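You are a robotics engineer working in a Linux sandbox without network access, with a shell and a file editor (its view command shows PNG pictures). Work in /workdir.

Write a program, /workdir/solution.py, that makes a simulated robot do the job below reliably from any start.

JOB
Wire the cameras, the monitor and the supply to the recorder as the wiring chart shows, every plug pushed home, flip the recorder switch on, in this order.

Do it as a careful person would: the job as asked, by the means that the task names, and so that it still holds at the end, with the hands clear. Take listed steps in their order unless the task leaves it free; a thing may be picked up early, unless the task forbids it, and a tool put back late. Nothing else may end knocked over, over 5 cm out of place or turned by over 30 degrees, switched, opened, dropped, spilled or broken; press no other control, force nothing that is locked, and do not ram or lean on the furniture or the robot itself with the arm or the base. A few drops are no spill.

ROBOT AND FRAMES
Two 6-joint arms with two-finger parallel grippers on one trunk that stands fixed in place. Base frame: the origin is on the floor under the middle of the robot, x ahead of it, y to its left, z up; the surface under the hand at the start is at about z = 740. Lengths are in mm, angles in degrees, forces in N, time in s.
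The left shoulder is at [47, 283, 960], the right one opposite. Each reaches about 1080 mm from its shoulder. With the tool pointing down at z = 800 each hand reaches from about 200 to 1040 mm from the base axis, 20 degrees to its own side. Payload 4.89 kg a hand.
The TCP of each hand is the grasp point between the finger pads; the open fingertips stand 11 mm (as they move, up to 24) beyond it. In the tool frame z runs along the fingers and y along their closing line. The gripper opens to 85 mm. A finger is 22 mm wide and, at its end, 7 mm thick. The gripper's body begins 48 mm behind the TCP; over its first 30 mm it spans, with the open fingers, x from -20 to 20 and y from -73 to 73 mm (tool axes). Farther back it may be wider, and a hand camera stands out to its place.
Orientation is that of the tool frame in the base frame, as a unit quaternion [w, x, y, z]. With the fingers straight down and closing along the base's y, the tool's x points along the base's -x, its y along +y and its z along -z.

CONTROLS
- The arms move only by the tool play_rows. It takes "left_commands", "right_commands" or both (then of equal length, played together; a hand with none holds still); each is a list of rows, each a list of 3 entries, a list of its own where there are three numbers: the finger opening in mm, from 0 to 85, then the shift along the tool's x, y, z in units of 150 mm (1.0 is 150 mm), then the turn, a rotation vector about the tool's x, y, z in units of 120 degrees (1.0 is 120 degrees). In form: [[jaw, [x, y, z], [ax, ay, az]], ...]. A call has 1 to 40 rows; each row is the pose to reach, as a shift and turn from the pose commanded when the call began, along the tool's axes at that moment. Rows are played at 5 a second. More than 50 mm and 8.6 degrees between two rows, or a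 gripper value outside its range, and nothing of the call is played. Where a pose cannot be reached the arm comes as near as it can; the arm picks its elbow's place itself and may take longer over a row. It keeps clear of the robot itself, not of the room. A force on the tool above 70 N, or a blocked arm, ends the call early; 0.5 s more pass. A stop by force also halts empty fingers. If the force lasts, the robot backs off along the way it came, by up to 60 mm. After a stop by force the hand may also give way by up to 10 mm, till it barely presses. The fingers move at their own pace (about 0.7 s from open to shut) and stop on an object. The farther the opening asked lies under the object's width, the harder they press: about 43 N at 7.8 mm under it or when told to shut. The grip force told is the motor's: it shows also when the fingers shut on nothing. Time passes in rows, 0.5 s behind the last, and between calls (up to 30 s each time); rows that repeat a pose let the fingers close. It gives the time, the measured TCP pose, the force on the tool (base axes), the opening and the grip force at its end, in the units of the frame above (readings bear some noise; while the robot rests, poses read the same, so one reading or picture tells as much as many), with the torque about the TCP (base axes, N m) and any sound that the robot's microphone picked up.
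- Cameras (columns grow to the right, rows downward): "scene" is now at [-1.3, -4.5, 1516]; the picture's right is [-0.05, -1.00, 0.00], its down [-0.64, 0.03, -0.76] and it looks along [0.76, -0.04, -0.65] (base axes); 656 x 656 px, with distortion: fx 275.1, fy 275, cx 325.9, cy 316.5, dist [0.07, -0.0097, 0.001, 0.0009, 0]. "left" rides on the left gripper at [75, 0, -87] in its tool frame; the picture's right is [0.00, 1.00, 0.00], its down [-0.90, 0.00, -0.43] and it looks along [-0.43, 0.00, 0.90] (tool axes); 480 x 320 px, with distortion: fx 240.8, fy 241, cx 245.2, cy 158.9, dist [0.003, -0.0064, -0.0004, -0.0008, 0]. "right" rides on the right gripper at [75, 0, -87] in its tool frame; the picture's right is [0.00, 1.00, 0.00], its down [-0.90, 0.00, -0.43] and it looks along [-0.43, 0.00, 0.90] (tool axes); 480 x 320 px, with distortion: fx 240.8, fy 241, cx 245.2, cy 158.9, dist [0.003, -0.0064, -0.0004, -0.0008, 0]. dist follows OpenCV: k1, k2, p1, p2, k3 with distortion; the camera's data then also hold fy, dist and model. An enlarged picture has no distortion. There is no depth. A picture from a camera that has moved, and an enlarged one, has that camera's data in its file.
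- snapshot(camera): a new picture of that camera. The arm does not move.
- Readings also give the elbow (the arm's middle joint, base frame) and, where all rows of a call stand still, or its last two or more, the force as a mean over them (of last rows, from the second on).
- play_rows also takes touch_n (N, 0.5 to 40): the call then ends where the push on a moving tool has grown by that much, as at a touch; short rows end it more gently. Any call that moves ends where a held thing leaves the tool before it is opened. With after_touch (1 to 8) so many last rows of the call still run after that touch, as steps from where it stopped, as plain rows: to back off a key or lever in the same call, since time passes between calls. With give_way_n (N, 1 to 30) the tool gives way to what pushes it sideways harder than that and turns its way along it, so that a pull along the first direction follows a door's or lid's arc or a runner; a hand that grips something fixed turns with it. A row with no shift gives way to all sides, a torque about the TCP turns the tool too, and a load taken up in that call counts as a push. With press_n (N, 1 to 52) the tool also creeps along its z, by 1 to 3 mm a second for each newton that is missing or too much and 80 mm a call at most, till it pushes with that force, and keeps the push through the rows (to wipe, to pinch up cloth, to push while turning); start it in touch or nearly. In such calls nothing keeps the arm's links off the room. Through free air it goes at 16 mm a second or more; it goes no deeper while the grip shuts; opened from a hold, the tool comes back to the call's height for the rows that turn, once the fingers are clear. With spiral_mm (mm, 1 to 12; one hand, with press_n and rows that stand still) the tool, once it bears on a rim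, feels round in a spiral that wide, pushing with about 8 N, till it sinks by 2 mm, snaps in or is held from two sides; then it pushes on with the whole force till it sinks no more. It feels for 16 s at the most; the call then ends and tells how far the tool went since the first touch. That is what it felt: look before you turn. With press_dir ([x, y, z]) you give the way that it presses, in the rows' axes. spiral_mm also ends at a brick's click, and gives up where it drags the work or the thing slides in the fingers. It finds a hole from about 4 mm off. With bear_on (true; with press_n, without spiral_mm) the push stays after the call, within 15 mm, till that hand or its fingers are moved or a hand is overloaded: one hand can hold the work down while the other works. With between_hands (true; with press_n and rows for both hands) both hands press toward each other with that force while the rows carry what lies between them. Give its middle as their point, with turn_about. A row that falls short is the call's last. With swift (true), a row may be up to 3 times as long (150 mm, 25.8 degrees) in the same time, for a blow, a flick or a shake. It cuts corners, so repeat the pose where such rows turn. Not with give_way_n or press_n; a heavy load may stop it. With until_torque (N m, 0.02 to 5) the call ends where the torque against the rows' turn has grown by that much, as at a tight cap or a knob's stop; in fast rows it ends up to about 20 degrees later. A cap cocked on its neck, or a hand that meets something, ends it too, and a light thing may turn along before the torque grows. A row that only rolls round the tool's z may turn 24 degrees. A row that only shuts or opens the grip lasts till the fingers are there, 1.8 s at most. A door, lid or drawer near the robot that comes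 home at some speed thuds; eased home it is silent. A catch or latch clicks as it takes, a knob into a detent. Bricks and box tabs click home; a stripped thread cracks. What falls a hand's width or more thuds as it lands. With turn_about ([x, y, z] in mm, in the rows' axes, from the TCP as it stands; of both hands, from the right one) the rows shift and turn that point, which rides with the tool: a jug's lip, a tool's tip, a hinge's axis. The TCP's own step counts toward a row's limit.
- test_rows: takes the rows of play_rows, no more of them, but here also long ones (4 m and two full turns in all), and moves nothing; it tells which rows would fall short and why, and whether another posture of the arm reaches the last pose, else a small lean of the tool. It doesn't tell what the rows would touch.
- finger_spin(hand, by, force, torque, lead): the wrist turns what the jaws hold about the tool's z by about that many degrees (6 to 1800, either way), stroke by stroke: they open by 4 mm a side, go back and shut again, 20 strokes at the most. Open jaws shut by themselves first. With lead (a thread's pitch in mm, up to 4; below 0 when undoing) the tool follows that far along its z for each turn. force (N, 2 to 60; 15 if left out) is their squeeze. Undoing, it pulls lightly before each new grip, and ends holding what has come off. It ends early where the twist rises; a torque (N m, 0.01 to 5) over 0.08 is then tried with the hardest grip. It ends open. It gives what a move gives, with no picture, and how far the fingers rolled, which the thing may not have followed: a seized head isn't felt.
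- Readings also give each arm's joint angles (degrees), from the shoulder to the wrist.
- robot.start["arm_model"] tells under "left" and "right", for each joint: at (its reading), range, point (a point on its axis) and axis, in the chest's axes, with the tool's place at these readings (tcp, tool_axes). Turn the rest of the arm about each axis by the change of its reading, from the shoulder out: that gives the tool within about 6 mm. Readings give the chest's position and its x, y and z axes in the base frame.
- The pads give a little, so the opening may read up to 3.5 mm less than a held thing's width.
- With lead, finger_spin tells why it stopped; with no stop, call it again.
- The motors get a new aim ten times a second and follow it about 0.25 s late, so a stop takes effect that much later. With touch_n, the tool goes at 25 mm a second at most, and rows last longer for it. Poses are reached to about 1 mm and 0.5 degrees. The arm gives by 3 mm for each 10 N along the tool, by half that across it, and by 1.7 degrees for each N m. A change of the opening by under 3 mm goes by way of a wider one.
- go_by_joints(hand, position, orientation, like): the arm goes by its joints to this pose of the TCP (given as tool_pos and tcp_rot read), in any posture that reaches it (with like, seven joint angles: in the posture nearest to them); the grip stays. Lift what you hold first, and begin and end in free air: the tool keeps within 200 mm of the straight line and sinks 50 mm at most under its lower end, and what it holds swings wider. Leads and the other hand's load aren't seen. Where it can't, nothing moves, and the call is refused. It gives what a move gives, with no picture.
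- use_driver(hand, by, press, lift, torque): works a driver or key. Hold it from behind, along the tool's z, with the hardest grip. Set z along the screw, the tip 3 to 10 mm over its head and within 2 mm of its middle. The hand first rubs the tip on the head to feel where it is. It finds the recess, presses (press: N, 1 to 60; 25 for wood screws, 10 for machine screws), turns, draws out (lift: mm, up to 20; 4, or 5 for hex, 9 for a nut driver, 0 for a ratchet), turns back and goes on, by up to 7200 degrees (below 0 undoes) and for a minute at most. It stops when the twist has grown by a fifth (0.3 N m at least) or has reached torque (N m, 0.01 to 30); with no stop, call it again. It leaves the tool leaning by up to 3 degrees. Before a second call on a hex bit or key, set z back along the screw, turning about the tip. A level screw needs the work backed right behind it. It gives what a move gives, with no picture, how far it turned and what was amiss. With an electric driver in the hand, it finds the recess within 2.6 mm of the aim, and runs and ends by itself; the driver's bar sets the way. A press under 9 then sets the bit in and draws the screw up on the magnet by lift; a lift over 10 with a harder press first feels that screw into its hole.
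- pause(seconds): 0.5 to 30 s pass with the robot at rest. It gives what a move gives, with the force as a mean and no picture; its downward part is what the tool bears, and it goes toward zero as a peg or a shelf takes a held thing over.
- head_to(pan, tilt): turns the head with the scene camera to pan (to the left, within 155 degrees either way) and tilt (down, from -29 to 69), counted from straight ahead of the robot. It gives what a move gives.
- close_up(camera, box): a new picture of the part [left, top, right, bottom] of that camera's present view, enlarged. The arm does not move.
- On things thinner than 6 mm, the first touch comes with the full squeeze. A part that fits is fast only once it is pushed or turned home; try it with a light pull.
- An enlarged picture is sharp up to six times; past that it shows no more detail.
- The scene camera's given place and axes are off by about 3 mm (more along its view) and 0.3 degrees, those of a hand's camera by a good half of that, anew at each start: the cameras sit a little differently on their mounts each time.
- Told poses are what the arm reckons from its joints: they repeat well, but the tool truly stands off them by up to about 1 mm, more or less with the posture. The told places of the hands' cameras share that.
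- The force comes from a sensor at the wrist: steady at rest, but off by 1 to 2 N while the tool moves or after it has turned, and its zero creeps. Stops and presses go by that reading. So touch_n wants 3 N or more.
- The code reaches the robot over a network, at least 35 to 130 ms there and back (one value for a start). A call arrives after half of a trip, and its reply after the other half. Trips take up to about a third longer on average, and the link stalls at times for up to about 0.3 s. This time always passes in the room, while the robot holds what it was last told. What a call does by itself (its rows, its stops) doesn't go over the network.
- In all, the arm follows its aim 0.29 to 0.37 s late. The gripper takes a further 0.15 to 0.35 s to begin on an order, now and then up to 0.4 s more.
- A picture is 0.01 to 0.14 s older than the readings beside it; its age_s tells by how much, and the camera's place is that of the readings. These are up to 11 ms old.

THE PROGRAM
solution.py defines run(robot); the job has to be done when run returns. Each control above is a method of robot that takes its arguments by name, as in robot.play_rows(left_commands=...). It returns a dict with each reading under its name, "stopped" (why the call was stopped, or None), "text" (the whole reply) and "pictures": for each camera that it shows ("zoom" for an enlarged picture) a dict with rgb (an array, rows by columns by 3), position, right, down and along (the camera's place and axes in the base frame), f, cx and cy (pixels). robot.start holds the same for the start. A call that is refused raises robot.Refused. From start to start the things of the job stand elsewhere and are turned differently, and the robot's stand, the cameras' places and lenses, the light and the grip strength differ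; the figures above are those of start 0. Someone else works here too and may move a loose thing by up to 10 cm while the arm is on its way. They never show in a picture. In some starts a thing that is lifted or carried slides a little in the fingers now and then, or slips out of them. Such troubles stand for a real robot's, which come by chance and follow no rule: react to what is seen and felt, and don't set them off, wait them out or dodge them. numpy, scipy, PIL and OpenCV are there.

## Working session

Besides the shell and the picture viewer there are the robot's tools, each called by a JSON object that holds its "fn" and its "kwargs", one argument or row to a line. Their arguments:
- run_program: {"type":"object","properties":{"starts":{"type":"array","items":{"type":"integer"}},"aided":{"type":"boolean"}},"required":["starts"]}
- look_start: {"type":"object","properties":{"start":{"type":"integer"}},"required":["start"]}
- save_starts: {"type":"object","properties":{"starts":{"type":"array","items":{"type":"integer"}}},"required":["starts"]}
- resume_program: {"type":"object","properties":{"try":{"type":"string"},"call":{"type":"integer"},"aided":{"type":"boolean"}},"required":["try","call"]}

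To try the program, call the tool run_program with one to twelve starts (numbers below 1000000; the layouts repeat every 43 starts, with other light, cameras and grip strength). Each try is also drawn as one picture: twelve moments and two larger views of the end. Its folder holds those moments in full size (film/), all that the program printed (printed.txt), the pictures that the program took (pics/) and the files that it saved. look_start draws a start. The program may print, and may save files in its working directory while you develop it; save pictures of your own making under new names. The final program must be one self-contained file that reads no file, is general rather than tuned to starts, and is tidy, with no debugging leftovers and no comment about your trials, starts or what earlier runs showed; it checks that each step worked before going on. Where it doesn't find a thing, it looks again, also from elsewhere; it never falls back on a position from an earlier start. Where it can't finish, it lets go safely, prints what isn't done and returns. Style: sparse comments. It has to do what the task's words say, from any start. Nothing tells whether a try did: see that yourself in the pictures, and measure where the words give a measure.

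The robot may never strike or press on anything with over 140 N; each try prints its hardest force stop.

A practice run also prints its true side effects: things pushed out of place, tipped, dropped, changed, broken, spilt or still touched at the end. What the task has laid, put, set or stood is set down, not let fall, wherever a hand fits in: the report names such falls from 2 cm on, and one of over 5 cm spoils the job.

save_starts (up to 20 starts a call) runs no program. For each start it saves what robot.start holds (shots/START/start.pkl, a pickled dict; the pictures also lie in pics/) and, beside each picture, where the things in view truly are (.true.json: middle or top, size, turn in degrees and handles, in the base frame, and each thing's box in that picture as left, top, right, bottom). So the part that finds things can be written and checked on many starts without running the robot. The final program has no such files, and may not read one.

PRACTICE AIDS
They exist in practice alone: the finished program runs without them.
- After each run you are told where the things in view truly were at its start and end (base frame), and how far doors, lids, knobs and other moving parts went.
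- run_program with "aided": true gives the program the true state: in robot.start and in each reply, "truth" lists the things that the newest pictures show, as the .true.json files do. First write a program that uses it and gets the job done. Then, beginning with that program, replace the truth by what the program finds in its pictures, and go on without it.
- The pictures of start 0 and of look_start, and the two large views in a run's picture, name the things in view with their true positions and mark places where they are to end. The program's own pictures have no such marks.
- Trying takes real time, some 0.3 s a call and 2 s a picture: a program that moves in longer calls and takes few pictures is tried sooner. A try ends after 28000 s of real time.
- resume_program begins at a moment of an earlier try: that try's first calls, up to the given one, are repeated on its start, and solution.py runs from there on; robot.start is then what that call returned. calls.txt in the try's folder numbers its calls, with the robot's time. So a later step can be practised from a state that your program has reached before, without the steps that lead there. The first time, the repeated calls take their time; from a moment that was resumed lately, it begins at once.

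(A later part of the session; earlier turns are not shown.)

```bash
cd /workdir && cat src/c_rig.py src/d_plan.py
```

```text
# ---------------------------------------------------------------- the robot

class Rig:
    """Moves the hands through poses in the base frame and takes pictures."""

    def __init__(self, robot):
        self.robot, self.reply = robot, robot.start
        self.aim = {hand: self.pose(hand) for hand in SIDE}
        self.jaw = {hand: min(85.0, self.width(hand)) for hand in SIDE}
        self.table_hues = {camera: [] for camera in ("scene", *SIDE)}
        self.shoulder = {hand: np.add(robot.start["chest position"], robot.start["arm_model"][hand]["point"][0])
                         for hand in SIDE}
        self.wholes = {camera: View(picture) for camera, picture in robot.start["pictures"].items()}
        self.scene_shift = np.zeros(3)  # how far the cameras sit off: the scene camera,
        self.depths = dict.fromkeys(SIDE, 0.0)  # and the hands' along their view
        self.sounds = set()

    def pose(self, hand, reply=None):
        reply = reply or self.reply
        w, x, y, z = reply[hand + "_tcp_rot"]
        return np.array(reply[hand + "_tool_pos"], float), Rotation.from_quat([x, y, z, w]).as_matrix()

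    def width(self, hand):
        return self.reply[hand + "_gripper_width"]

    def push(self, hand):
        return -np.array(self.reply[hand + "_wrist_force"], float)

    def holds(self, hand):
        return self.jaw[hand] == 0 and self.width(hand) > 1.5

    def listen(self, reply):
        self.sounds.update(word.strip(",;.") for line in reply["text"].splitlines() if line.startswith("heard")
                           for word in line.split())
        return reply

    def heard(self, sound):
        """Whether that sound was heard since it was last asked for."""
        found = sound in self.sounds
        self.sounds.discard(sound)
        return found

    def reaches(self, hand, position, axes):
        """Whether the arm gets there while the other one is parked."""
        wrist = position - 242 * axes[:, 2]
        if min(SIDE[hand] * position[1], SIDE[hand] * wrist[1] - 150 * ramp(wrist[2], 1050, 1250)) < 170 - PARKED[1]:
            return False
        arm = wrist - self.shoulder[hand]
        swing = np.arctan2(arm[1], arm[0]) + SIDE[hand] * np.arcsin(min(1.0, 127 / np.hypot(*arm[:2])))
        normal = np.array([-np.sin(swing), np.cos(swing), 0.0])
        link = np.cross(axes[:, 2], normal)
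        arm -= 100 * link / np.linalg.norm(link)
        stretch = np.linalg.norm(arm - normal * (arm @ normal))
        return (280 < stretch < 800 and abs(tool_angles(axes)[0] - np.degrees(swing)) < 165
                and abs(axes[:, 2] @ normal) < 0.93 and min(np.hypot(*position[:2]), np.hypot(*wrist[:2])) > 290)

    def rows(self, hand, way, step):
        """Steps through the waypoints (position, axes, opening); what a waypoint leaves out stays."""
        position, axes = self.pose(hand)
        if np.linalg.norm(position - self.aim[hand][0]) > 1.0 or np.abs(axes - self.aim[hand][1]).max() > 0.012:
            self.aim[hand] = position, axes
        start, rows = np.append(self.aim[hand][0], tool_angles(self.aim[hand][1])), []
        jaw = self.jaw[hand]
        for waypoint in way:
            position, axes, opening = (*waypoint, None, None, None)[:3]
            jaw = jaw if opening is None else float(opening)
            end = np.append(start[:3] if position is None else position,
                            start[3:] if axes is None else tool_angles(axes))
            count = int(max(np.linalg.norm((end - start)[:3]) / step, np.linalg.norm((end - start)[3:]) / 7.5)) + 1
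            rows += [(jaw, pose[:3], tool(*pose[3:])) for pose in np.linspace(start, end, count + 1)[1:]]
            start = end
        return rows

    def commands(self, hand, rows):
        (origin, base), turn, commands = self.aim[hand], np.zeros(3), []
        for jaw, position, axes in rows:
            last, turn = turn, Rotation.from_matrix(base.T @ axes).as_rotvec(degrees=True)
            if np.linalg.norm(turn - last) > 180:
                turn = turn * (1 - 360 / np.linalg.norm(turn))
            commands.append([jaw, ((position - origin) @ base / 150).tolist(), (turn / 120).tolist()])
        return {hand + "_commands": commands}

    def can_move(self, hand, *way):
        rows = self.rows(hand, way, 45)
        try:
            text = self.robot.test_rows(**self.commands(hand, rows[::len(rows) // 39 + 1] + rows[-1:]))["text"]
        except self.robot.Refused as refusal:
            text = str(refusal)
        note("can", text[:200])  #D
        return text.startswith("every row")

    def try_move(self, hand, *way, step=45.0, **options):
        """Plays the waypoints; gives why it stopped, or None."""
        rows = self.rows(hand, way, step)
        for part in (rows[first:first + 40] for first in range(0, len(rows), 40)):
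            try:
                self.reply = self.listen(self.robot.play_rows(**self.commands(hand, part), **options))
            except self.robot.Refused as refusal:
                return f"was refused a move ({refusal})"
            self.jaw[hand], *self.aim[hand] = part[-1]
            stop = self.reply["stopped"] or ("out of reach" if "out of reach" in self.reply["text"] else None)
            note_move(self, hand, options)  #D
            if stop or "press_n" in options:
                self.aim[hand] = self.pose(hand)
            if stop:
                if self.reply[hand + "_grip_force"] < 10:
                    self.jaw[hand] = min(85.0, self.width(hand))
                return stop
        return None

    def move(self, hand, *way, **options):
        stop = self.try_move(hand, *way, **options)
        if stop:
            raise Trouble(f"the {hand} hand {stop.split(';')[0]}")

    def swing_to(self, hand, position):
        """Brings the hand there by the arm's joints, with the fingers down."""
        try:
            self.reply = self.listen(self.robot.go_by_joints(
                hand=hand, position=position.tolist(), orientation=[0, 0, 1, 0], like=self.robot.start[hand + "_joint angles"]))
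        except self.robot.Refused as refusal:
            raise Trouble(f"the {hand} hand was refused a move ({refusal})") from None

    def whole_scene(self):
        self.wholes["scene"] = View(self.robot.snapshot(camera="scene")["pictures"]["scene"])
        return self.wholes["scene"]

    def look(self, camera, point, zoom, table=None):
        """A view of that point, enlarged. table: points of the table, to learn its hue in this camera."""
        whole = self.wholes[camera]
        if camera in SIDE:
            (then, then_axes), (now, now_axes) = self.pose(camera, self.robot.start), self.pose(camera)
            point = then + then_axes @ now_axes.T @ (point - now)
        size = (whole.size / zoom).astype(int)
        corner = np.clip(whole.project(point) - size / 2, 0, whole.size - size).astype(int)
        reply = self.listen(self.robot.close_up(camera=camera, box=[*corner.tolist(), *(corner + size).tolist()]))
        view = View(reply["pictures"]["zoom"])
        view.position += self.scene_shift if camera == "scene" else self.depths[camera] * view.axes[2]
        hues = self.table_hues[camera]
        if table is not None and view.shows(table).sum() > 100:
            hues.append(view.measure_table_hue(table))
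        view.table_hue = np.median(hues, 0) if hues else np.zeros(2)
        note_view(self, camera, view)  #D
        return view


def hand_points(opening):
    """Points on the hand's outside, in the tool's axes."""
    half, turn = opening / 2, np.radians(np.arange(0, 360, 30))
    parts = [grid([-11, 0, 11], [s * half, s * (half + 7)], [FINGER, 14]) for s in (-1, 1)]
    parts += [grid([-11, 11], [s * half, s * (half + 15)], [5, -8]) for s in (-1, 1)]
    parts += [grid([-14, 14], span(half + 32, (half + 32) / 2), [-22, -35]),
              grid([-20, 20], span(68, 17), [-48, -63, -78]),
              grid([55, 98], span(24, 24), [-68, -108])]
    parts += [np.stack([r * np.cos(turn), r * np.sin(turn), np.full(12, z)], 1)
              for r, z in ((40, -85), (42, -115), (45, -145), (52, -180), (60, -215), (60, -250))]
    return np.concatenate([part.reshape(-1, 3) for part in parts])


def clear_of_devices(row, position, axes, opening, margin=4.0):
    x, y, z = row.to_row(position + hand_points(opening) @ axes.T).T
    return not any(np.any((x > near - margin) & (x < far + margin) & (np.abs(y - middle) < half + margin)
                          & (z < height + margin)) for near, far, middle, half, height in DEVICES)


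def viewpoint(point, yaw, pitch, distance, slant):
    """The tool pose from which the hand's camera sees the point at that slant from the vertical."""
    axes = tool(yaw, pitch)
    return point - distance * tool(yaw, slant)[:, 2] - axes @ HAND_CAMERA, axes


# ---------------------------------------------------------------- planning

class Grip:
    """How a plug is taken: the tool's lean, where the fingertips sit along and above it, and the gap a side."""

    def __init__(self, pitch, along=-1.5, lift=0.0, gap=7.0):
        self.pitch, self.along, self.lift, self.gap = pitch, along, lift, gap

    def opening(self, plug):
        return plug.kind.width + 2 * self.gap

    def pose(self, plug):
        pitch = self.pitch + (plug.rise if abs(plug.rise) > 4 else 0.0)
        axes = tool(plug.yaw, pitch)
        tips = plug.point(self.along)
        tips[2] = self.lift + max(TABLE + 1.2 + 11 * abs(np.sin(np.radians(pitch))),
                                  tips[2] - plug.kind.height / 2 + 11 * np.sin(np.radians(self.pitch)))
        return tips - FINGER * axes[:, 2], axes

    def held(self, plug):
        return plug.into(*self.pose(plug))


def holding(held, plug):
    """The tool pose that brings the held plug to that plug's pose."""
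    axes = plug.axes @ held.axes.T
    return plug.middle - axes @ held.middle, axes


def obstruction(views, position, axes, width, opening):
    """How much of other things (mm3) the fingers would meet on their way down and shut."""
    sides = np.arange(width / 2 + 2.2, opening / 2 + 7, 1.5)
    points = grid(span(11.25, 1.5), np.append(sides, -sides), [FINGER]).reshape(-1, 3)
    weights = np.where(np.abs(points[:, 1]) > opening / 2 + 3.5, 0.4, 1.0)
    heights = np.arange(2.5, 40, 1.5)
    columns = (position + points @ axes.T)[:, None] + heights[:, None] * UP
    return 1.5 ** 3 * (filled(views, columns) * np.where(heights > 16, 0.5, 1.0)).sum(1) @ weights


def awkwardness(places, room, yaws=0.0):
    """How hard a plug would be to take at these places: 0 for easy, 1 and more for hard."""
    x, y = np.moveaxis(places, -1, 0)
    return (ramp(room, 34, 8) + 1.5 * ramp(x, -80, -35) + ramp(np.abs(wrap(yaws)), 105, 145)
            + 3 * ramp(-x, TABLE_DEPTH - 70, TABLE_DEPTH - 25) + 3 * ramp(np.abs(y), TABLE_HALF - 70, TABLE_HALF - 35))


def by_cost(choices):
    return sorted(choices, key=lambda choice: choice[0])


class End:
    """A plug of a lead. A loose one has a strand of cable behind it; a wired one has a seat, its socket."""

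    def __init__(self, plug, place, strand=None, seat=None):
        self.plug, self.colour, self.place, self.strand, self.seat = plug, plug.colour, place, strand, seat


class Hoist:
    """A lead is lifted till it hangs free of all others, then laid along a line with its trailing plug first.

    cable: the length that hangs; foot: the place to rise over; covered: whether other leads lie across it;
    lines: (cost, landing of the trailing plug, end of the line); askew: the hand's turn from the line,
    by which the trailing plug comes to lie rolled.
    """

    def __init__(self, cable, foot, covered, lines, askew=0):
        self.cable, self.foot, self.covered, self.lines, self.askew = cable, foot, covered, by_cost(lines), askew

    def hang(self, rise):
        """How far the trailing plug's tip hangs below and behind the held part."""
        return self.cable + 28 + 0.6 * rise, 92 - 1.15 * rise


class Planner:
    """Works out the moves that are open, from the last look at the table, and what each would risk."""
    CARRY = 56.0  # height of a plug before the sockets: over those that are in
    LANE = -230.0  # carried plugs pass along the row this far before it

    def __init__(self, rig):
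        self.rig = rig
        self.row, self.rows, self.plan = None, {}, None  # rows: the row as each hand's camera sees it
        self.wired = {}  # socket: colour
        self.bends = {}  # colour: the bend of the strand whose plug was taken first
        self.history = []  # what was tried or went wrong, with which lead, where

    def count(self, what, colour, place=None):
        return sum(w == what and c == colour and (place is None or np.linalg.norm(p - place) < 22)
                   for w, c, p in self.history)

    def room(self, colour, places):
        return self.plan.room(others(colour), places)

    def seat(self, colour):
        return next((socket for socket in self.wired if self.wired[socket] == colour), None)

    def fits(self, hand, position, axes, opening):
        return self.rig.reaches(hand, position, axes) and clear_of_devices(self.row, position, axes, opening)

    def placed(self, colour, place, yaw=0.0, height=None):
        height = PLUG_KIND[colour].height / 2 if height is None else height
        return Plug(colour, self.row.to_base([*place, height]), frame(self.row.yaw + yaw))

    def seated(self, colour, socket, gap=None, hand=None):
        """The plug's pose with its nose that far before the socket, or else home."""
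        row = self.rows.get(hand, self.row)
        out = 0.0 if gap is None else PLUG_KIND[colour].nose[0] + gap
        return Plug(colour, row.socket(socket) - (BODY + out) * row.ahead, row.axes)

    def hover_poses(self, hand, point, yaw):
        """Poses from which the hand's camera looks down on the point: from above, then from the sides."""
        def best(shifts):
            poses = ((position + shift * heading(yaw + 90), axes) for shift in shifts for pitch in (0, 10, 20, 30)
                     for distance in (205, 250)
                     for position, axes in [viewpoint(point, yaw, pitch, distance, pitch + 13)])
            return next((pose for pose in poses if self.fits(hand, *pose, 60)), None)

        above = best([0])
        return above and [pose for pose in (above, best([100, 60]), best([-100, -60])) if pose]

    def suits(self, hand, grip, plug, goal):
        """Whether that hand can take the plug with that grip and bring it to the goal."""
        position, axes = grip.pose(plug)
        there, there_axes = holding(grip.held(plug), goal)
        return (all(self.fits(hand, position + z * UP, axes, grip.opening(plug)) for z in (0, 55))
                and all(self.rig.reaches(hand, there + z * UP, there_axes) for z in (0, 25))
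                and clear_of_devices(self.row, there, there_axes, plug.kind.width, 0))

    def lean(self, hand, plug, goal):
        """The least lean with which that hand brings the plug to the goal, or None."""
< truncated lines 303-327 >
...             and not (seat and x > -55 and abs(y - SOCKETS[seat]) < 30)):
                plugs.append(plug)
        plugs.sort(key=lambda plug: -plug.score)
        note("loose", colour, [(*self.plan.place(p.middle), p.yaw, 100 * p.score) for p in plugs[:4]])  #D
        plugs = [plug for plug in plugs[:1 if seat else 2] if plug.score > 0.85] or plugs[:1]
        return sorted((End(plug, self.plan.place(plug.middle), self.plan.strand(plug)) for plug in plugs),
                      key=lambda end: -end.place[1])

    def next_lead(self, leads, tries):
        """The first lead of the order in which the fewest lie under a lead or get buried under one."""
        ends = {colour: self.ends(colour) for colour in leads}

        def harm(first, then):
            low, high = sorted(SOCKETS[s] for s in leads[first])
            middle, half = [0, (low + high) / 2], [290 - 0.28 * (high - low), (high - low) / 2 + 10]
            inside = [np.linalg.norm((np.vstack([end.place, end.strand.places[:30]]) - middle) / half, axis=1) < 1
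                      for end in ends[then]]
            return (sum(0.6 * part.any() + 0.5 * part.mean() for part in inside)
                    + sum(1.3 for end in ends[first] if end.strand.under({then})))

        harms = {pair: harm(*pair) for pair in itertools.permutations(leads, 2)}
        note("order", [(a[0] + b[0], h) for (a, b), h in harms.items() if h])  #D
        return min(itertools.permutations(leads),
                   key=lambda order: sum(harms[pair] for pair in itertools.combinations(order, 2))
                   + 0.4 * tries[order[0]] - 3 * bool(self.seat(order[0])) + 5 * (not ends[order[0]]))[0]

    def risk(self, end):
        """How doubtful it is that the fingers get that plug."""
        colour = end.colour
        if end.seat:
            return 3 + 2 * self.count("unplugged", colour) + 3 * self.count("take", colour, end.place)
        pads = grid(span(12, 2), [-21, -18, -15, -12, -9, 9, 12, 15, 18, 21], [0]) @ end.plug.axes.T
        return (11 * np.mean(self.room(colour, self.plan.place(end.plug.middle + pads)) < 1)
                + 3 * bool(end.strand.under(COLOURS, -12)) + 2 * bool(end.strand.under(COLOURS, 12))
                + 2 * ramp(end.plug.score, 0.9, 0.65)
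                + 3 * self.count("take", colour, end.place) + 6 * self.count("on its side", colour, end.place)
                + 2.5 * self.count("refused", colour))

    # ------------------------------------------------------------ carrying a plug

    def routes(self, end, goal, fixed):
        """Ways (x, y, height) for a plug whose cable is fixed at that point, the best first.

        They rise high, so that the cable is peeled off the table and comes to lie on top of the other leads.
        """
        last = self.plan.place(goal.middle)
        turn = last[1] - 140 * heading(goal.yaw - self.row.yaw)[1]
        for height, lane in itertools.product((230, 150, 90), (self.LANE, self.LANE + 60, self.LANE - 70)):
            away = np.array([(lane, end.place[1], height), (lane, turn, 0.87 * height)]) - fixed
            away *= np.minimum(1, (LEAD - 80) / np.linalg.norm(away, axis=1, keepdims=True))
            yield *(fixed + away), (*last, self.CARRY)

    def carries(self, ends, sockets):
        """Moves in which the lead's other plug stays put, as (cost, end, hand, goal, socket, fixed point)."""
        colour, seat = ends[0].colour, self.seat(ends[0].colour)
        free = sorted((socket for socket in sockets if socket != seat), key=SOCKETS.get, reverse=True)
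        if np.mean([SOCKETS[socket] for socket in free]) < np.mean([end.place[1] for end in ends]):
            free, ends = free[::-1], ends[::-1]
        end, socket, home = ends[0], free[0], self.seated(colour, free[0])
        cost = sum(map(self.risk, ends))
        if seat:
            fixed = anchor(seat)
            cost += 8 * bool(end.strand.under(COLOURS, 260) or self.count("caught", colour) > self.count("unplugged", colour))
        else:
            fixed, places = np.append(ends[-1].place, 0), np.vstack([end.strand.places for end in ends])
            if (len(ends) < 2 or len(places) * Strand.STEP < LEAD or self.room(colour, places).min() < 8
                    or np.linalg.norm(fixed - anchor(socket)) > LEAD - 40):
                return []
        hand = self.best_hand(end.plug, home)
        if hand:
            return [(cost, end, hand, home, socket, fixed)]
        for place in self.free_places(colour, [-300, -self.row.origin[1]])[:12] if seat else []:
            spot = self.placed(colour, place, 45 * np.sign(SOCKETS[socket] - end.place[1]))
            hand = self.best_hand(end.plug, spot)
            if hand and np.linalg.norm(place - end.place) > 40 and self.best_hand(spot, home):
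                return [(cost + 2, end, hand, spot, None, fixed)]
        return []

    # ------------------------------------------------------------ hoisting a lead

    def foot(self, colour, ends):
        """Where the lead is best drawn up, and whether others lie across it; those slip off toward their plugs."""
        covers = [cover[1:] for end in ends for cover in end.strand.covers]
        plugs = {other: [anchor(s)[:2] for s in self.wired if self.wired[s] == other] or [e.place for e in self.ends(other)]
                 for other in dict(covers)}
        places = [place + 60 * heading(bearing(np.mean(plugs[other] or [place], 0) - place))[:2] for other, place in covers]
        places = places or [end.strand.places[len(end.strand.places) // 2] for end in ends]
        place = np.mean(places or [(self.LANE, SOCKETS[self.seat(colour)])], 0)
        return np.clip(place, [-260, -480], [-150, 480]), bool(covers)

    def lines(self, colour, ends, shortest, longest):
        """Lines to these ends from free places for the trailing plug, as (cost, landing, end)."""
        places = grid(np.arange(-315, -100, 10), span(TABLE_HALF - 70, 10)).reshape(-1, 2)
        zones = np.unique(places // 60, axis=0, return_inverse=True)[1].ravel()
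        failed = sum(ramp(np.linalg.norm(places - p, axis=1), 80, 40) for _, c, p in self.history if c == colour)
        for end in ends:
            away = np.linalg.norm(end - places, axis=1)
            along = (end - places) / np.maximum(away, 1)[:, None]
            room = np.min([self.room(colour, places + run * along) for run in (0, 25, 50)], 0)
            cost = (2 * awkwardness(places, room, bearing(-along)) + 0.8 * ramp(room, 70, 30) + 0.4 * failed
                    + np.abs(places[:, 0] + 270) / 500 + 20 * ((away < shortest) | (away > longest)))
            for n, in ndimage.minimum_position(cost, zones, np.unique(zones)):
                if cost[n] < 20:
                    yield cost[n], places[n], end

    def landed(self, colour, landing, end):
        yaw = bearing(landing - end)
        return self.placed(colour, landing - 2 * BODY * heading(yaw)[:2], yaw)

    def lines_to_socket(self, colour, socket, other):
        """The trailing plug is to land on the side of its own socket, or the cable would end up twisted."""
        return [(cost + 2.5 * ((landing[1] - end[1]) * (SOCKETS[other] - end[1]) < 0)
                 + 2.5 * (not self.best_hand(self.landed(colour, landing, end), self.seated(colour, other))), landing, end)
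                for cost, landing, end in self.lines(colour, [np.array([self.LANE, SOCKETS[socket]])], 280, 400)]

    def lines_to_middle(self, colour):
        """The held plug is to come to lie where both hands reach it."""
        wanted = np.array([-280, -self.row.origin[1]])
        ends = self.free_places(colour, wanted)[:3]
        return [(2 + 0.5 * cost + np.linalg.norm(end - wanted) / 150 + 2 * awkwardness(end, self.room(colour, end[None])[0]),
                 landing, end) for cost, landing, end in self.lines(colour, ends, 400, 470)]

    def posed(self, held, place, height, yaw, rise):
        """The tool's pose that brings the held part there, its front raised by rise."""
        return holding(held, Plug(held.colour, self.row.to_base([*place, height]), frame(self.row.yaw + yaw, rise)))

    def way_down(self, hand, held, hoist, landing, end):
        """The poses that lay the lead along that line; they start out flat, to tip the trailing plug over along it."""
        way = bearing(end - landing)
        turns = [turn + sign * hoist.askew for turn in (0, 18, -18) for sign in (1, -1)]
        for turn, rise in itertools.product(dict.fromkeys(turns), (30, 45, 15, 0)):
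            (drop, behind), yaw = hoist.hang(rise), wrap(way + turn)
            first = landing + behind * heading(yaw)[:2]
            poses = [self.posed(held, first + on * heading(way)[:2], drop + up, yaw, rise)
                     for on, up in ((0, 40), (0, 0), (35, -12), (100, -38), (170, -85))]
            poses.append(self.posed(held, end, max(hoist.cable + 80 - np.linalg.norm(end - landing), 80), yaw, rise / 3))
            if all(self.rig.reaches(hand, *pose) for pose in poses):
                return poses, yaw
        return None, None

    def way_up(self, hand, held, part, hoist, landing, last):
        """The cost and the poses of lifting the lead as near to the foot as the arm can.

        A covered lead is first drawn along low and tilted, so that the leads across it slide down its cable.
        """
        start, first = self.plan.place(part.middle), wrap(part.yaw - self.row.yaw)
        stations = list(zip((1, 1, 0.95, 0.7), (1, 0.7, 0.42, 0.17)) if hoist.covered
                        else zip((1, 0.8, 0.45, 0.1), (1, 0.75, 0.5, 0.25)))
        for miss in np.arange(0, np.linalg.norm(landing - hoist.foot) + 70, 70):
            foot = hoist.foot + miss * heading(bearing(landing - hoist.foot))[:2]
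            outward = bearing(self.row.to_base([*foot, 0]) - self.rig.shoulder[hand]) - self.row.yaw
            for spare, rise, yaw in itertools.product((110, 40) if hoist.covered else (40,), (30, 45, 55),
                                                      ((first + last) / 2, outward, last)):
                drop, behind = hoist.hang(rise)
                way = foot + behind * heading(yaw)[:2] - start
                poses = (self.posed(held, start + way * on, (drop + spare) * up, first + (yaw - first) * up,
                                    rise * up ** (0.3 if hoist.covered else 1)) for on, up in stations)
                poses = list(itertools.takewhile(lambda pose: self.fits(hand, *pose, 20), poses))
                if len(poses) == len(stations):
                    return miss / 120 + (110 - spare) / 200 if hoist.covered else miss / 400, poses[::-1]
        return None, None

    def hoist_ways(self, hand, held, part, hoist, count):
        """The best few ways for that hand, which holds the part of the lead, as (cost, poses up, poses down)."""
        ways = []
        for cost, landing, end in hoist.lines:
            down, yaw = self.way_down(hand, held, hoist, landing, end)
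            extra, up = self.way_up(hand, held, part, hoist, landing, yaw) if down else (None, None)
            if up:
                ways.append((cost + extra, up, down))
            if len(ways) == count:
                break
        return by_cost(ways)

    def hoist_cost(self, hand, part, goal, hoist):
        pitch = self.lean(hand, part, goal)
        ways = pitch and self.hoist_ways(hand, Grip(pitch).held(part), part, hoist, 2)
        return ways[0][0] + (pitch - 12) / 30 if ways else np.inf

    def hoists(self, colour, ends, sockets):
        """Moves that hoist the lead by a plug, as (cost, end, hand, goal, socket, hoist).

        A cable keeps some of its bend, and its trailing plug lands flat most surely when it is laid with that bend.
        """
        foot, seat = self.foot(colour, ends), self.seat(colour)
        if seat:
            ends = [End(self.seated(colour, seat), anchor(seat)[:2], seat=seat)]
        for socket, other in (sockets, sockets[::-1], (None, None)):
            lines = self.lines_to_socket(colour, socket, other) if socket else self.lines_to_middle(colour)
            again = self.count("unplugged", colour, anchor(socket)[:2]) if socket else self.count("laid", colour)
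            for end, hand in itertools.product(ends, SIDE):
                bend = self.bends[colour] if seat else end.strand.bend
                hoist = Hoist(LEAD, *foot, [(cost + 0.8 * (1 - bend * np.sign(last[1] - landing[1])), landing, last)
                                            for cost, landing, last in lines])
                goal = self.seated(colour, socket) if socket else end.plug
                cost = 0.7 + 1.7 * again + self.risk(end) + self.hoist_cost(hand, end.plug, goal, hoist)
                yield cost, end, hand, goal, socket, hoist

    def clear_points(self, end):
        """Points at which to pinch the cable, as (cost, index on the strand); far from the plug, it would kink."""
        plan, strand = self.plan, end.strand
        pads = grid(span(15, 3), [-17, -14, -11, -8, -5.5, 5.5, 8, 11, 14, 17]).reshape(-1, 2)
        points = np.array([place + pads @ frame(yaw)[:2, :2].T for place, yaw in zip(strand.places, strand.yaws)])
        cost = (strand.runs / 300 + 2.5 * ramp(strand.runs, 36, 60) + 12 * plan.at(np.max(list(plan.maps.values()), 0), points).mean(1)
                + 4 * ramp(strand.seen, 0.6, 0.2) + 2 * ramp(self.room(end.colour, strand.places), 24, 10)
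                + [2 * self.count("pinched", end.colour, place) for place in strand.places]
                + 9 * ((strand.runs < 15) | (strand.runs > LEAD / 2) | (strand.places[:, 0] < 18 - TABLE_DEPTH)))
        best = (first + cost[first:first + 6].argmin() for first in range(0, len(cost), 6))
        return by_cost((cost[n], n) for n in best if cost[n] < 8)

    def pinches(self, colour, ends, sockets):
        """Moves that hoist the lead by its cable, to lay its far plug free, as (cost, part, hand, hoist)."""
        foot, side = self.foot(colour, ends), np.mean([SOCKETS[socket] for socket in sockets])
        askew = 90 * (self.count("on its side", colour) // 2 % 2)
        for end in ends:
            for cost, n in self.clear_points(end)[:3]:
                part = self.placed(colour, end.strand.places[n], end.strand.yaws[n], CABLE)
                cable = LEAD - end.strand.runs[n] - 11
                lines = self.lines(colour, grid([-270], span(360, 120))[0], 0.85 * cable + 30, 0.85 * cable + 90)
                lines = by_cost((cost + abs(landing[1] - side) / 600, landing, last) for cost, landing, last in lines)
                spots = ((line, self.landed(colour, *line[1:])) for line in lines[:30])
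                hoist = Hoist(cable, *foot, [line for line, spot in spots if self.best_hand(spot, spot)], askew)
                for hand in SIDE:
                    yield (4.5 + cost + 1.5 * self.count("laid", colour) + self.hoist_cost(hand, part, part, hoist),
                           part, hand, hoist)
```

```bash
cd /workdir && sed -n 1,340p src/e_job.py
```

```text
# ---------------------------------------------------------------- the job

class Job(Planner):
    FRONT = 24.0  # gap at which the socket shows beyond the nose
    TUG = 6.0  # pull at which a carried lead counts as caught
    TRIES = 18  # moves for one lead

    def __init__(self, robot):
        super().__init__(Rig(robot))
        self.busy = set(SIDE)  # the hands that are not parked
        self.table = None  # points on the table
        self.offsets = {hand: [] for hand in SIDE}  # how far to its left a hand's camera sees a held plug
        self.held = None  # the held plug's pose in the tool's axes
        self.fronts = {}  # socket: how far ahead its plug showed when it had been pressed home
        self.jammed = set()  # the sockets in which a plug sticks that has not snapped in
        self.tries = Counter()  # by lead and by socket
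        self.misses = Counter()  # the grips that were tried since the last one that held
        self.switched_on = False

    # ------------------------------------------------------------ looking

    def park(self, hands):
        for hand in sorted(hands):
            home = PARKED * [1, SIDE[hand], 1]
            way = [(home, tool(0, 0))]
            if self.row is not None:
                home[0] = min(home[0], self.row.origin[0] - 200)
                x, y, z = self.row.to_row(self.rig.pose(hand)[0])
                way[:0] = [(self.row.to_base([x, y, max(z, 110)]),), (self.row.to_base([min(x, -170), y, max(z, 170)]),)]
            if self.rig.try_move(hand, *way):
                self.rig.swing_to(hand, home)
            self.busy.discard(hand)

    def use(self, hand):
        self.park(self.busy - {hand})
        self.busy.add(hand)

    def survey(self):
        self.park(self.busy)
        self.plan = Plan([self.rig.look("scene", self.row.to_base([-200, y, 0]), 4, self.table)
                          for y in (420, 0, -420)], self.row)
        note("survey")  #D

    def survey_by_hand(self):
        """Maps the table anew with the hands' cameras."""
        views = []
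        for y in (450, 270, 90, -90, -270, -450):
            hand, point = "left" if y > 0 else "right", self.row.to_base([-200, y, 0])
            poses = [viewpoint(point, self.row.yaw, pitch, 480, pitch + 5) for pitch in (0, 15, 30)]
            self.use(hand)
            self.rig.move(hand, (*next((p for p in poses if self.rig.reaches(hand, *p)), poses[-1]), 85), ())
            views.append(self.rig.look(hand, point, 1.5, self.table))
        self.plan = Plan(views, self.row)

    def find_devices(self, distance):
        rig = self.rig
        self.park(self.busy)
        rig.scene_shift = np.zeros(3)
        row, match = find_row(rig.whole_scene())
        view = rig.look("scene", row.to_base([-150, 0, 0]), 4)
        shift, contrast = find_sockets(view, row, ["power", *CHANNELS, "video"], 15)
        note("coarse", match, shift, contrast)  #D
        if match < 0.6 or contrast < 0.3:
            raise Trouble("the recorder is not in view")
        self.row = row.shifted(shift)
        self.table = self.row.to_base(grid(np.arange(-350, -20, 8), span(560, 8), [0]).reshape(-1, 3))
        self.rows = {hand: self.sight_row(hand, distance) for hand in SIDE}
        origins = np.array([row.origin for row in self.rows.values()])
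        note("row", match, self.row.origin, row.yaw, [(r.origin, r.yaw) for r in self.rows.values()])  #D
        if np.ptp(origins, axis=0).max() > 8:
            raise Trouble("the hands' cameras disagree about the recorder's place")
        rig.scene_shift = origins.mean(0) - self.row.origin
        self.row = self.row.shifted(rig.scene_shift)
        self.park(self.busy)
        rig.look("scene", self.row.to_base([-150, 0, 0]), 4, self.table)

    def sight_socket(self, hand, row, socket, distance, reach):
        """A view of that socket from this hand's camera, and the row shifted to fit it."""
        point = row.socket(socket)
        poses = [viewpoint(point, row.yaw, pitch, distance, 42) for pitch in (18, 25, 32)]
        position, axes = next((pose for pose in poses if self.rig.reaches(hand, *pose)), poses[-1])
        self.use(hand)
        self.rig.move(hand, (position - 90 * row.ahead, axes, 85), (position,), ())
        view = self.rig.look(hand, point, 2.4)
        shift, contrast = find_sockets(view, row, [socket], reach)
        note("sight", shift, contrast)  #D
        if contrast < 0.65:
            raise Trouble(f"socket {socket} is not in view")
        return view, row.shifted(shift)

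    def sight_row(self, hand, distance):
        """The row as this hand's camera sees it: by three sockets of the recorder and the outermost one."""
        *names, outer = ("power", "ch1", "ch2", "supply") if hand == "left" else ("ch3", "ch4", "video", "monitor")
        view, row = self.sight_socket(hand, self.row, names[1], distance, 19)
        self.rig.depths[hand] += find_depth(view, row, names)
        shift, contrast = find_sockets(view, row, names, 2)
        note("depth", self.rig.depths[hand], shift, contrast)  #D
        if contrast < 0.55:
            raise Trouble("the recorder's sockets are not in view")
        near = row.socket(names[1]) + shift
        self.rig.look(hand, near, 1, self.table)
        far = self.sight_socket(hand, row, outer, distance, 7)[1].socket(outer)
        row = Row(0, 0, bearing(SIDE[hand] * (far - near)) - 90)
        return row.shifted(near - row.socket(names[1]))

    def read_wiring(self, zoom):
        """The stages of the wiring, each with its leads and their two sockets."""
        look, row = self.rig.look, self.row
        channels = list(read_chart(look("scene", row.to_base([227, -40, 135]), zoom), row))
        views = [look("scene", row.to_base([0, y, 35]), 6) for y in (235, -285)]
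        cameras = dict(zip(read_letters([sticker(views[n // 2], row, c) for n, c in enumerate(CAMERAS)]), CAMERAS))
        print("chart:", ", ".join(f"CH {n} {colour} to camera {letter}" for n, (colour, letter) in enumerate(channels, 1)))
        return [{colour: (channel, cameras[letter]) for channel, (colour, letter) in zip(CHANNELS, channels)},
                {"grey": ("video", "monitor")}, {"black": ("power", "supply")}]

    def get_ready(self):
        """Finds the devices and reads the chart, if need be with the head and the hands elsewhere."""
        for head, distance, zoom in ((None, 185, 5), ((0, 42), 215, 4), ((8, 36), 200, 4), ((-8, 48), 185, 3.3)):
            try:
                if head:
                    self.rig.robot.head_to(pan=head[0], tilt=head[1])
                self.find_devices(distance)
                return self.read_wiring(zoom)
            except Trouble as trouble:
                print(trouble)
        raise Trouble("the devices or the chart could not be made out")

    def look_down(self, hand, point, pose):
        self.use(hand)
        x, y, z = self.row.to_row(pose[0])
        self.rig.move(hand, (self.row.to_base([min(x, -170), y, z + 30]), pose[1], 60), pose, ())
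        return self.rig.look(hand, point, 1.7, self.table)

    def look_aside(self, hand, point, poses):
        views = []
        for pose in poses[1:]:
            self.rig.move(hand, poses[0], pose, ())
            views.append(self.rig.look(hand, point, 2.3))
        self.rig.move(hand, poses[0])
        return views

    def inspect(self, hand, end):
        """Looks at the plug with the hand's camera, also from the sides if other things lie near it."""
        plug, colour = end.plug, end.colour
        poses = self.hover_poses(hand, plug.middle, plug.yaw)
        views = [self.look_down(hand, plug.middle, poses[0])]
        plan = Plan(views, self.row, plug.middle)
        found = [p for p in plan.plugs(colour) if np.linalg.norm(p.middle - plug.middle) < 32
                 and abs(wrap(p.yaw - plug.yaw)) < 45]
        if not found:
            self.history.append(("missing", colour, end.place))
            raise Trouble(f"the {colour} plug is not where it seemed to be")
        if self.count("take", colour, end.place) < 2 and plan.strand(found[0]).under(COLOURS, -12):
            raise Trouble(f"a lead lies across the {colour} plug")
        plug = fit_plug(views, found[0], [8, 8, 1, 3, 3, 15])
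        note_plug("above", plug)  #D
        sides = np.arange(plug.kind.width / 2 + 3, 32, 1.5)
        beside = grid(span(33, 1.5), np.append(sides, -sides), [-3])
        if filled(views, plug.middle + beside @ plug.axes.T).mean() < 0.004 and plug.score > 0.4:
            return plug, views, [4, 4, 1, 3, 3, 8]
        views += self.look_aside(hand, plug.middle, poses)
        back = (views[0].position - plug.middle) / (views[0].position - plug.middle)[2]
        fits = [fit_plug(views, Plug(colour, plug.middle + z * back, plug.axes), [5, 5, 3, 12, 10, 10]) for z in (0, 6, 13)]
        plug = max(fits, key=lambda p: p.score)
        note_plug("aside", plug)  #D
        return plug, views, [3, 3, 1.5, 6, 5, 6]

    # ------------------------------------------------------------ taking and laying down

    def lower(self, hand, position, axes, force):
        """Goes down to that pose or to a touch; gives the height that is left."""
        self.rig.try_move(hand, (position, axes), (), step=5, touch_n=force)
        return self.rig.pose(hand)[0][2] - position[2]

    def offset(self, hand):
        return np.median(self.offsets[hand] or [0.0])

    def let_go(self, hand):
        """Lets go on the table. The fingers open wide as soon as they are over the leads, so as to keep nothing."""
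        position, axes = self.rig.pose(hand)
        back = position + max(10, TABLE + FINGER + 14 - position[2]) * axes[:, 2] / axes[2, 2]
        upright = tool(*tool_angles(axes)[:2])
        self.rig.move(hand, (None, None, self.rig.width(hand) + 11), (), (back,), (None, upright),
                      (None, None, 65), (), (back + 40 * UP,))

    def set_down(self, hand):
        part = self.held.out_of(*self.rig.pose(hand))
        level = Plug(part.colour, np.minimum(part.middle, [np.inf, np.inf, TABLE + 32]), frame(part.yaw))
        self.rig.try_move(hand, holding(self.held, level), step=12)
        position, axes = self.rig.pose(hand)
        half = self.rig.width(hand) / 2 + 12.5
        tips = position + grid([-11, 11], [-half, half], [FINGER]) @ axes.T
        self.lower(hand, position + (TABLE + 1.2 - tips[..., 2].min()) * UP, axes, 4)
        self.let_go(hand)

    def back_off(self, hand):
        """Lets go of a plug that is in its socket."""
        position, axes = self.rig.pose(hand)
        self.rig.move(hand, (None, None, max(self.rig.width(hand), 12) + 9), (), (position - 35 * axes[:, 2],))

    def choose_grip(self, hand, end, plug, goal, views):
        """The grip that keeps the fingers clearest of other things."""
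        choices = []
        for pitch, along, lift, gap in itertools.product((12, 6, 18, 24, 30), (-1.5, 3, -6), (0, 4.3), (7, 4)):
            grip = Grip(pitch, along, lift, gap)
            if (lift == 0 or pitch <= 12) and self.suits(hand, grip, plug, goal):
                met = obstruction(views, *grip.pose(plug), plug.kind.width, grip.opening(plug))
                taste = abs(pitch - 12) * (-0.5 if lift else 1) + 3 * abs(along + 1.5) + 7 * lift + 3 * (7 - gap)
                choices.append((met + taste + 40 * self.misses[along, lift], met, grip))
        if not choices:
            raise Trouble(f"the hand cannot get at the {plug.colour} plug")
        _, met, grip = min(choices, key=lambda choice: choice[0])
        note("grip", vars(grip).values(), "met", met, "plain", choices[0][1])  #D
        if met > 130 + 60 * self.count("take", end.colour, end.place):
            raise Trouble(f"other leads lie too near the {plug.colour} plug")
        return grip

    def close_on(self, hand, grip, plug):
        """Comes down on the plug and shuts the fingers; gives whether they hold it by its sides."""
        rig = self.rig
        position, axes = grip.pose(plug)
        position = position - self.offset(hand) * axes[:, 1]
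        rig.move(hand, (position + 36 * UP, axes, grip.opening(plug)))
        left = self.lower(hand, position, axes, 6)
        if left > 6:
            raise Trouble(f"something is in the way at the {plug.colour} plug")
        if left > 1.5:
            rig.move(hand, (rig.pose(hand)[0] + UP,))
        self.held = plug.into(*rig.pose(hand))
        rig.move(hand, (None, None, 0), (), ())
        if not plug.kind.is_gripped(rig.width(hand)):
            return False
        position, axes = rig.pose(hand)
        yaw, pitch, _ = tool_angles(axes)
        square = Plug(plug.colour, plug.middle, frame(yaw, plug.rise))
        seen = fit_plug([rig.look(hand, plug.middle, 4)], square, [1.5, 2, 0.4, 1, 2, 1])
        note_plug("closed", seen)  #D
        middle = (seen if seen.score > 0.3 else square).into(position, axes).middle
        if seen.score > 0.5:
            self.offsets[hand].append(middle[1])
        else:
            middle[1] = self.offset(hand)
        self.held = Plug(plug.colour, middle, tool(0, pitch - plug.rise * (abs(plug.rise) > 4)).T)
        return True

    def take(self, hand, end, goal):
        """Picks the plug up with a grip that suits the goal."""
        rig = self.rig
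        plug, views, spread = self.inspect(hand, end)
        grip = self.choose_grip(hand, end, plug, goal, views)
        position, axes = grip.pose(plug)
        rig.move(hand, (position + 75 * UP, axes, grip.opening(plug)), (position + 42 * UP,), ())
        near = rig.look(hand, plug.middle, 3)
        plug = fit_plug(views + [near], plug, spread)
        still_there = near.sample(near.colour("any"), plug.point(span(8, 2)[:, None])).mean()
        note_plug("near", plug)  #D
        if plug.score < 0.22 or still_there < 0.5 or not self.suits(hand, grip, plug, goal):
            if plug.score < 0.15:
                self.history.append(("missing", end.colour, end.place))
            raise Trouble(f"the {plug.colour} plug is not clearly seen")
        self.misses[grip.along, grip.lift] += 1
        if not self.close_on(hand, grip, plug):
            width = rig.width(hand)
            self.let_go(hand)
            if plug.kind.height - 0.7 < width < plug.kind.grip:
                self.history.append(("on its side", end.colour, end.place))
            raise Trouble(f"the grip on the {plug.colour} plug reads {width} mm")
        self.misses.clear()

    def grip_seated(self, hand, plug, goal):
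        """Grips a plug that is in its socket; gives whether the fingers hold it."""
        grip = Grip(self.lean(hand, plug, goal) or 30, along=-9)
        position, axes = grip.pose(plug)
        self.rig.move(hand, (position + 60 * UP, axes, grip.opening(plug)))
        return self.close_on(hand, grip, plug)

    def withdraw(self, hand):
        """Draws the held plug straight back from its socket; gives whether it came."""
        position = self.rig.pose(hand)[0] - 30 * self.row.ahead
        self.rig.try_move(hand, (position,), step=2, touch_n=30)
        self.rig.heard("pop")
        return self.rig.holds(hand) and np.linalg.norm(self.rig.pose(hand)[0] - position) < 8

    def unplug(self, hand, end, goal):
        home = self.seated(end.colour, end.seat, hand=hand)
        self.history.append(("unplugged", end.colour, end.place))
        self.look_down(hand, home.middle, self.hover_poses(hand, end.plug.middle, home.yaw)[0])
        if not (self.grip_seated(hand, home, goal) and self.withdraw(hand)):
            self.back_off(hand)
            raise Trouble(f"the {end.colour} plug cannot be drawn out")
        del self.wired[end.seat]
        self.rig.move(hand, (self.rig.pose(hand)[0] - 40 * self.row.ahead + 25 * UP,), step=12)

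    def pinch(self, hand, part):
        """Takes the cable between the fingertips, at that part or near it."""
        rig, colour, pitch = self.rig, part.colour, self.lean(hand, part, part)
        most = 45 + 25 * self.count("pinched", colour)
        self.history.append(("pinched", colour, self.plan.place(part.middle)))
        hovers = self.hover_poses(hand, part.middle, part.yaw)
        views = [self.look_down(hand, part.middle, hovers[0])]
        views += self.look_aside(hand, part.middle, hovers)
        choices = []
        for along in (0, -9, 9):
            place, yaw, score = fit_cable(views, colour, part.point(along), part.yaw)
            axes = tool(yaw, pitch)
            tips = np.append(place[:2], max(place[2] - 5, TABLE - 0.5 + 11 * np.sin(np.radians(pitch))))
            position = tips - FINGER * axes[:, 2] - self.offset(hand) * axes[:, 1]
            met = obstruction(views, position, axes, 2 * CABLE + 2, 15)
            note("cable", self.row.to_row(place), yaw, 100 * score, "met", met)  #D
            if score > 0.45 and met < most and self.fits(hand, position, axes, 15):
                choices.append((met + abs(along) - 100 * score, position, axes, Plug(colour, place, frame(yaw))))
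        if not choices:
            raise Trouble(f"the {colour} cable cannot be pinched there")
        _, position, axes, part = by_cost(choices)[0]
        rig.move(hand, (position + 75 * UP, axes, 15), (position + 38 * UP,), ())
        if self.lower(hand, position, axes, 4) > 4:
            raise Trouble(f"something is in the way at the {colour} cable")
        self.held = part.into(position, axes)
        rig.move(hand, (None, None, 0), (), ())
        rig.look(hand, position + FINGER * axes[:, 2], 2.5)  #D
        if not 1.5 < rig.width(hand) < 6.5:
            self.let_go(hand)
            raise Trouble(f"the fingers did not get the {colour} cable alone")

    def recover(self, colour):
        """Lays down whatever a hand still holds, at a free place, and lifts the hand clear."""
        rig = self.rig
        for hand in self.busy:
            position, axes = rig.pose(hand)
            x, y, z = self.row.to_row(position)
            if not rig.holds(hand):
                rig.try_move(hand, (position + 15 * UP,), (None, None, max(rig.width(hand), 40)), (), (position + 45 * UP,))
                continue
            yaw = wrap(self.held.out_of(position, axes).yaw - self.row.yaw)
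            for place in self.free_places(colour, [np.clip(x, -250, -150), y - np.sign(y) * 0.7 * max(z - 120, 0)])[:10]:
                poses = [self.posed(self.held, place, height, np.clip(yaw, -70, 70), 0) for height in (60, 7)]
                if all(self.fits(hand, *pose, 65) for pose in poses):
                    rig.try_move(hand, (position + 20 * UP * (z < 100),), poses[0], step=25, touch_n=self.TUG)
```

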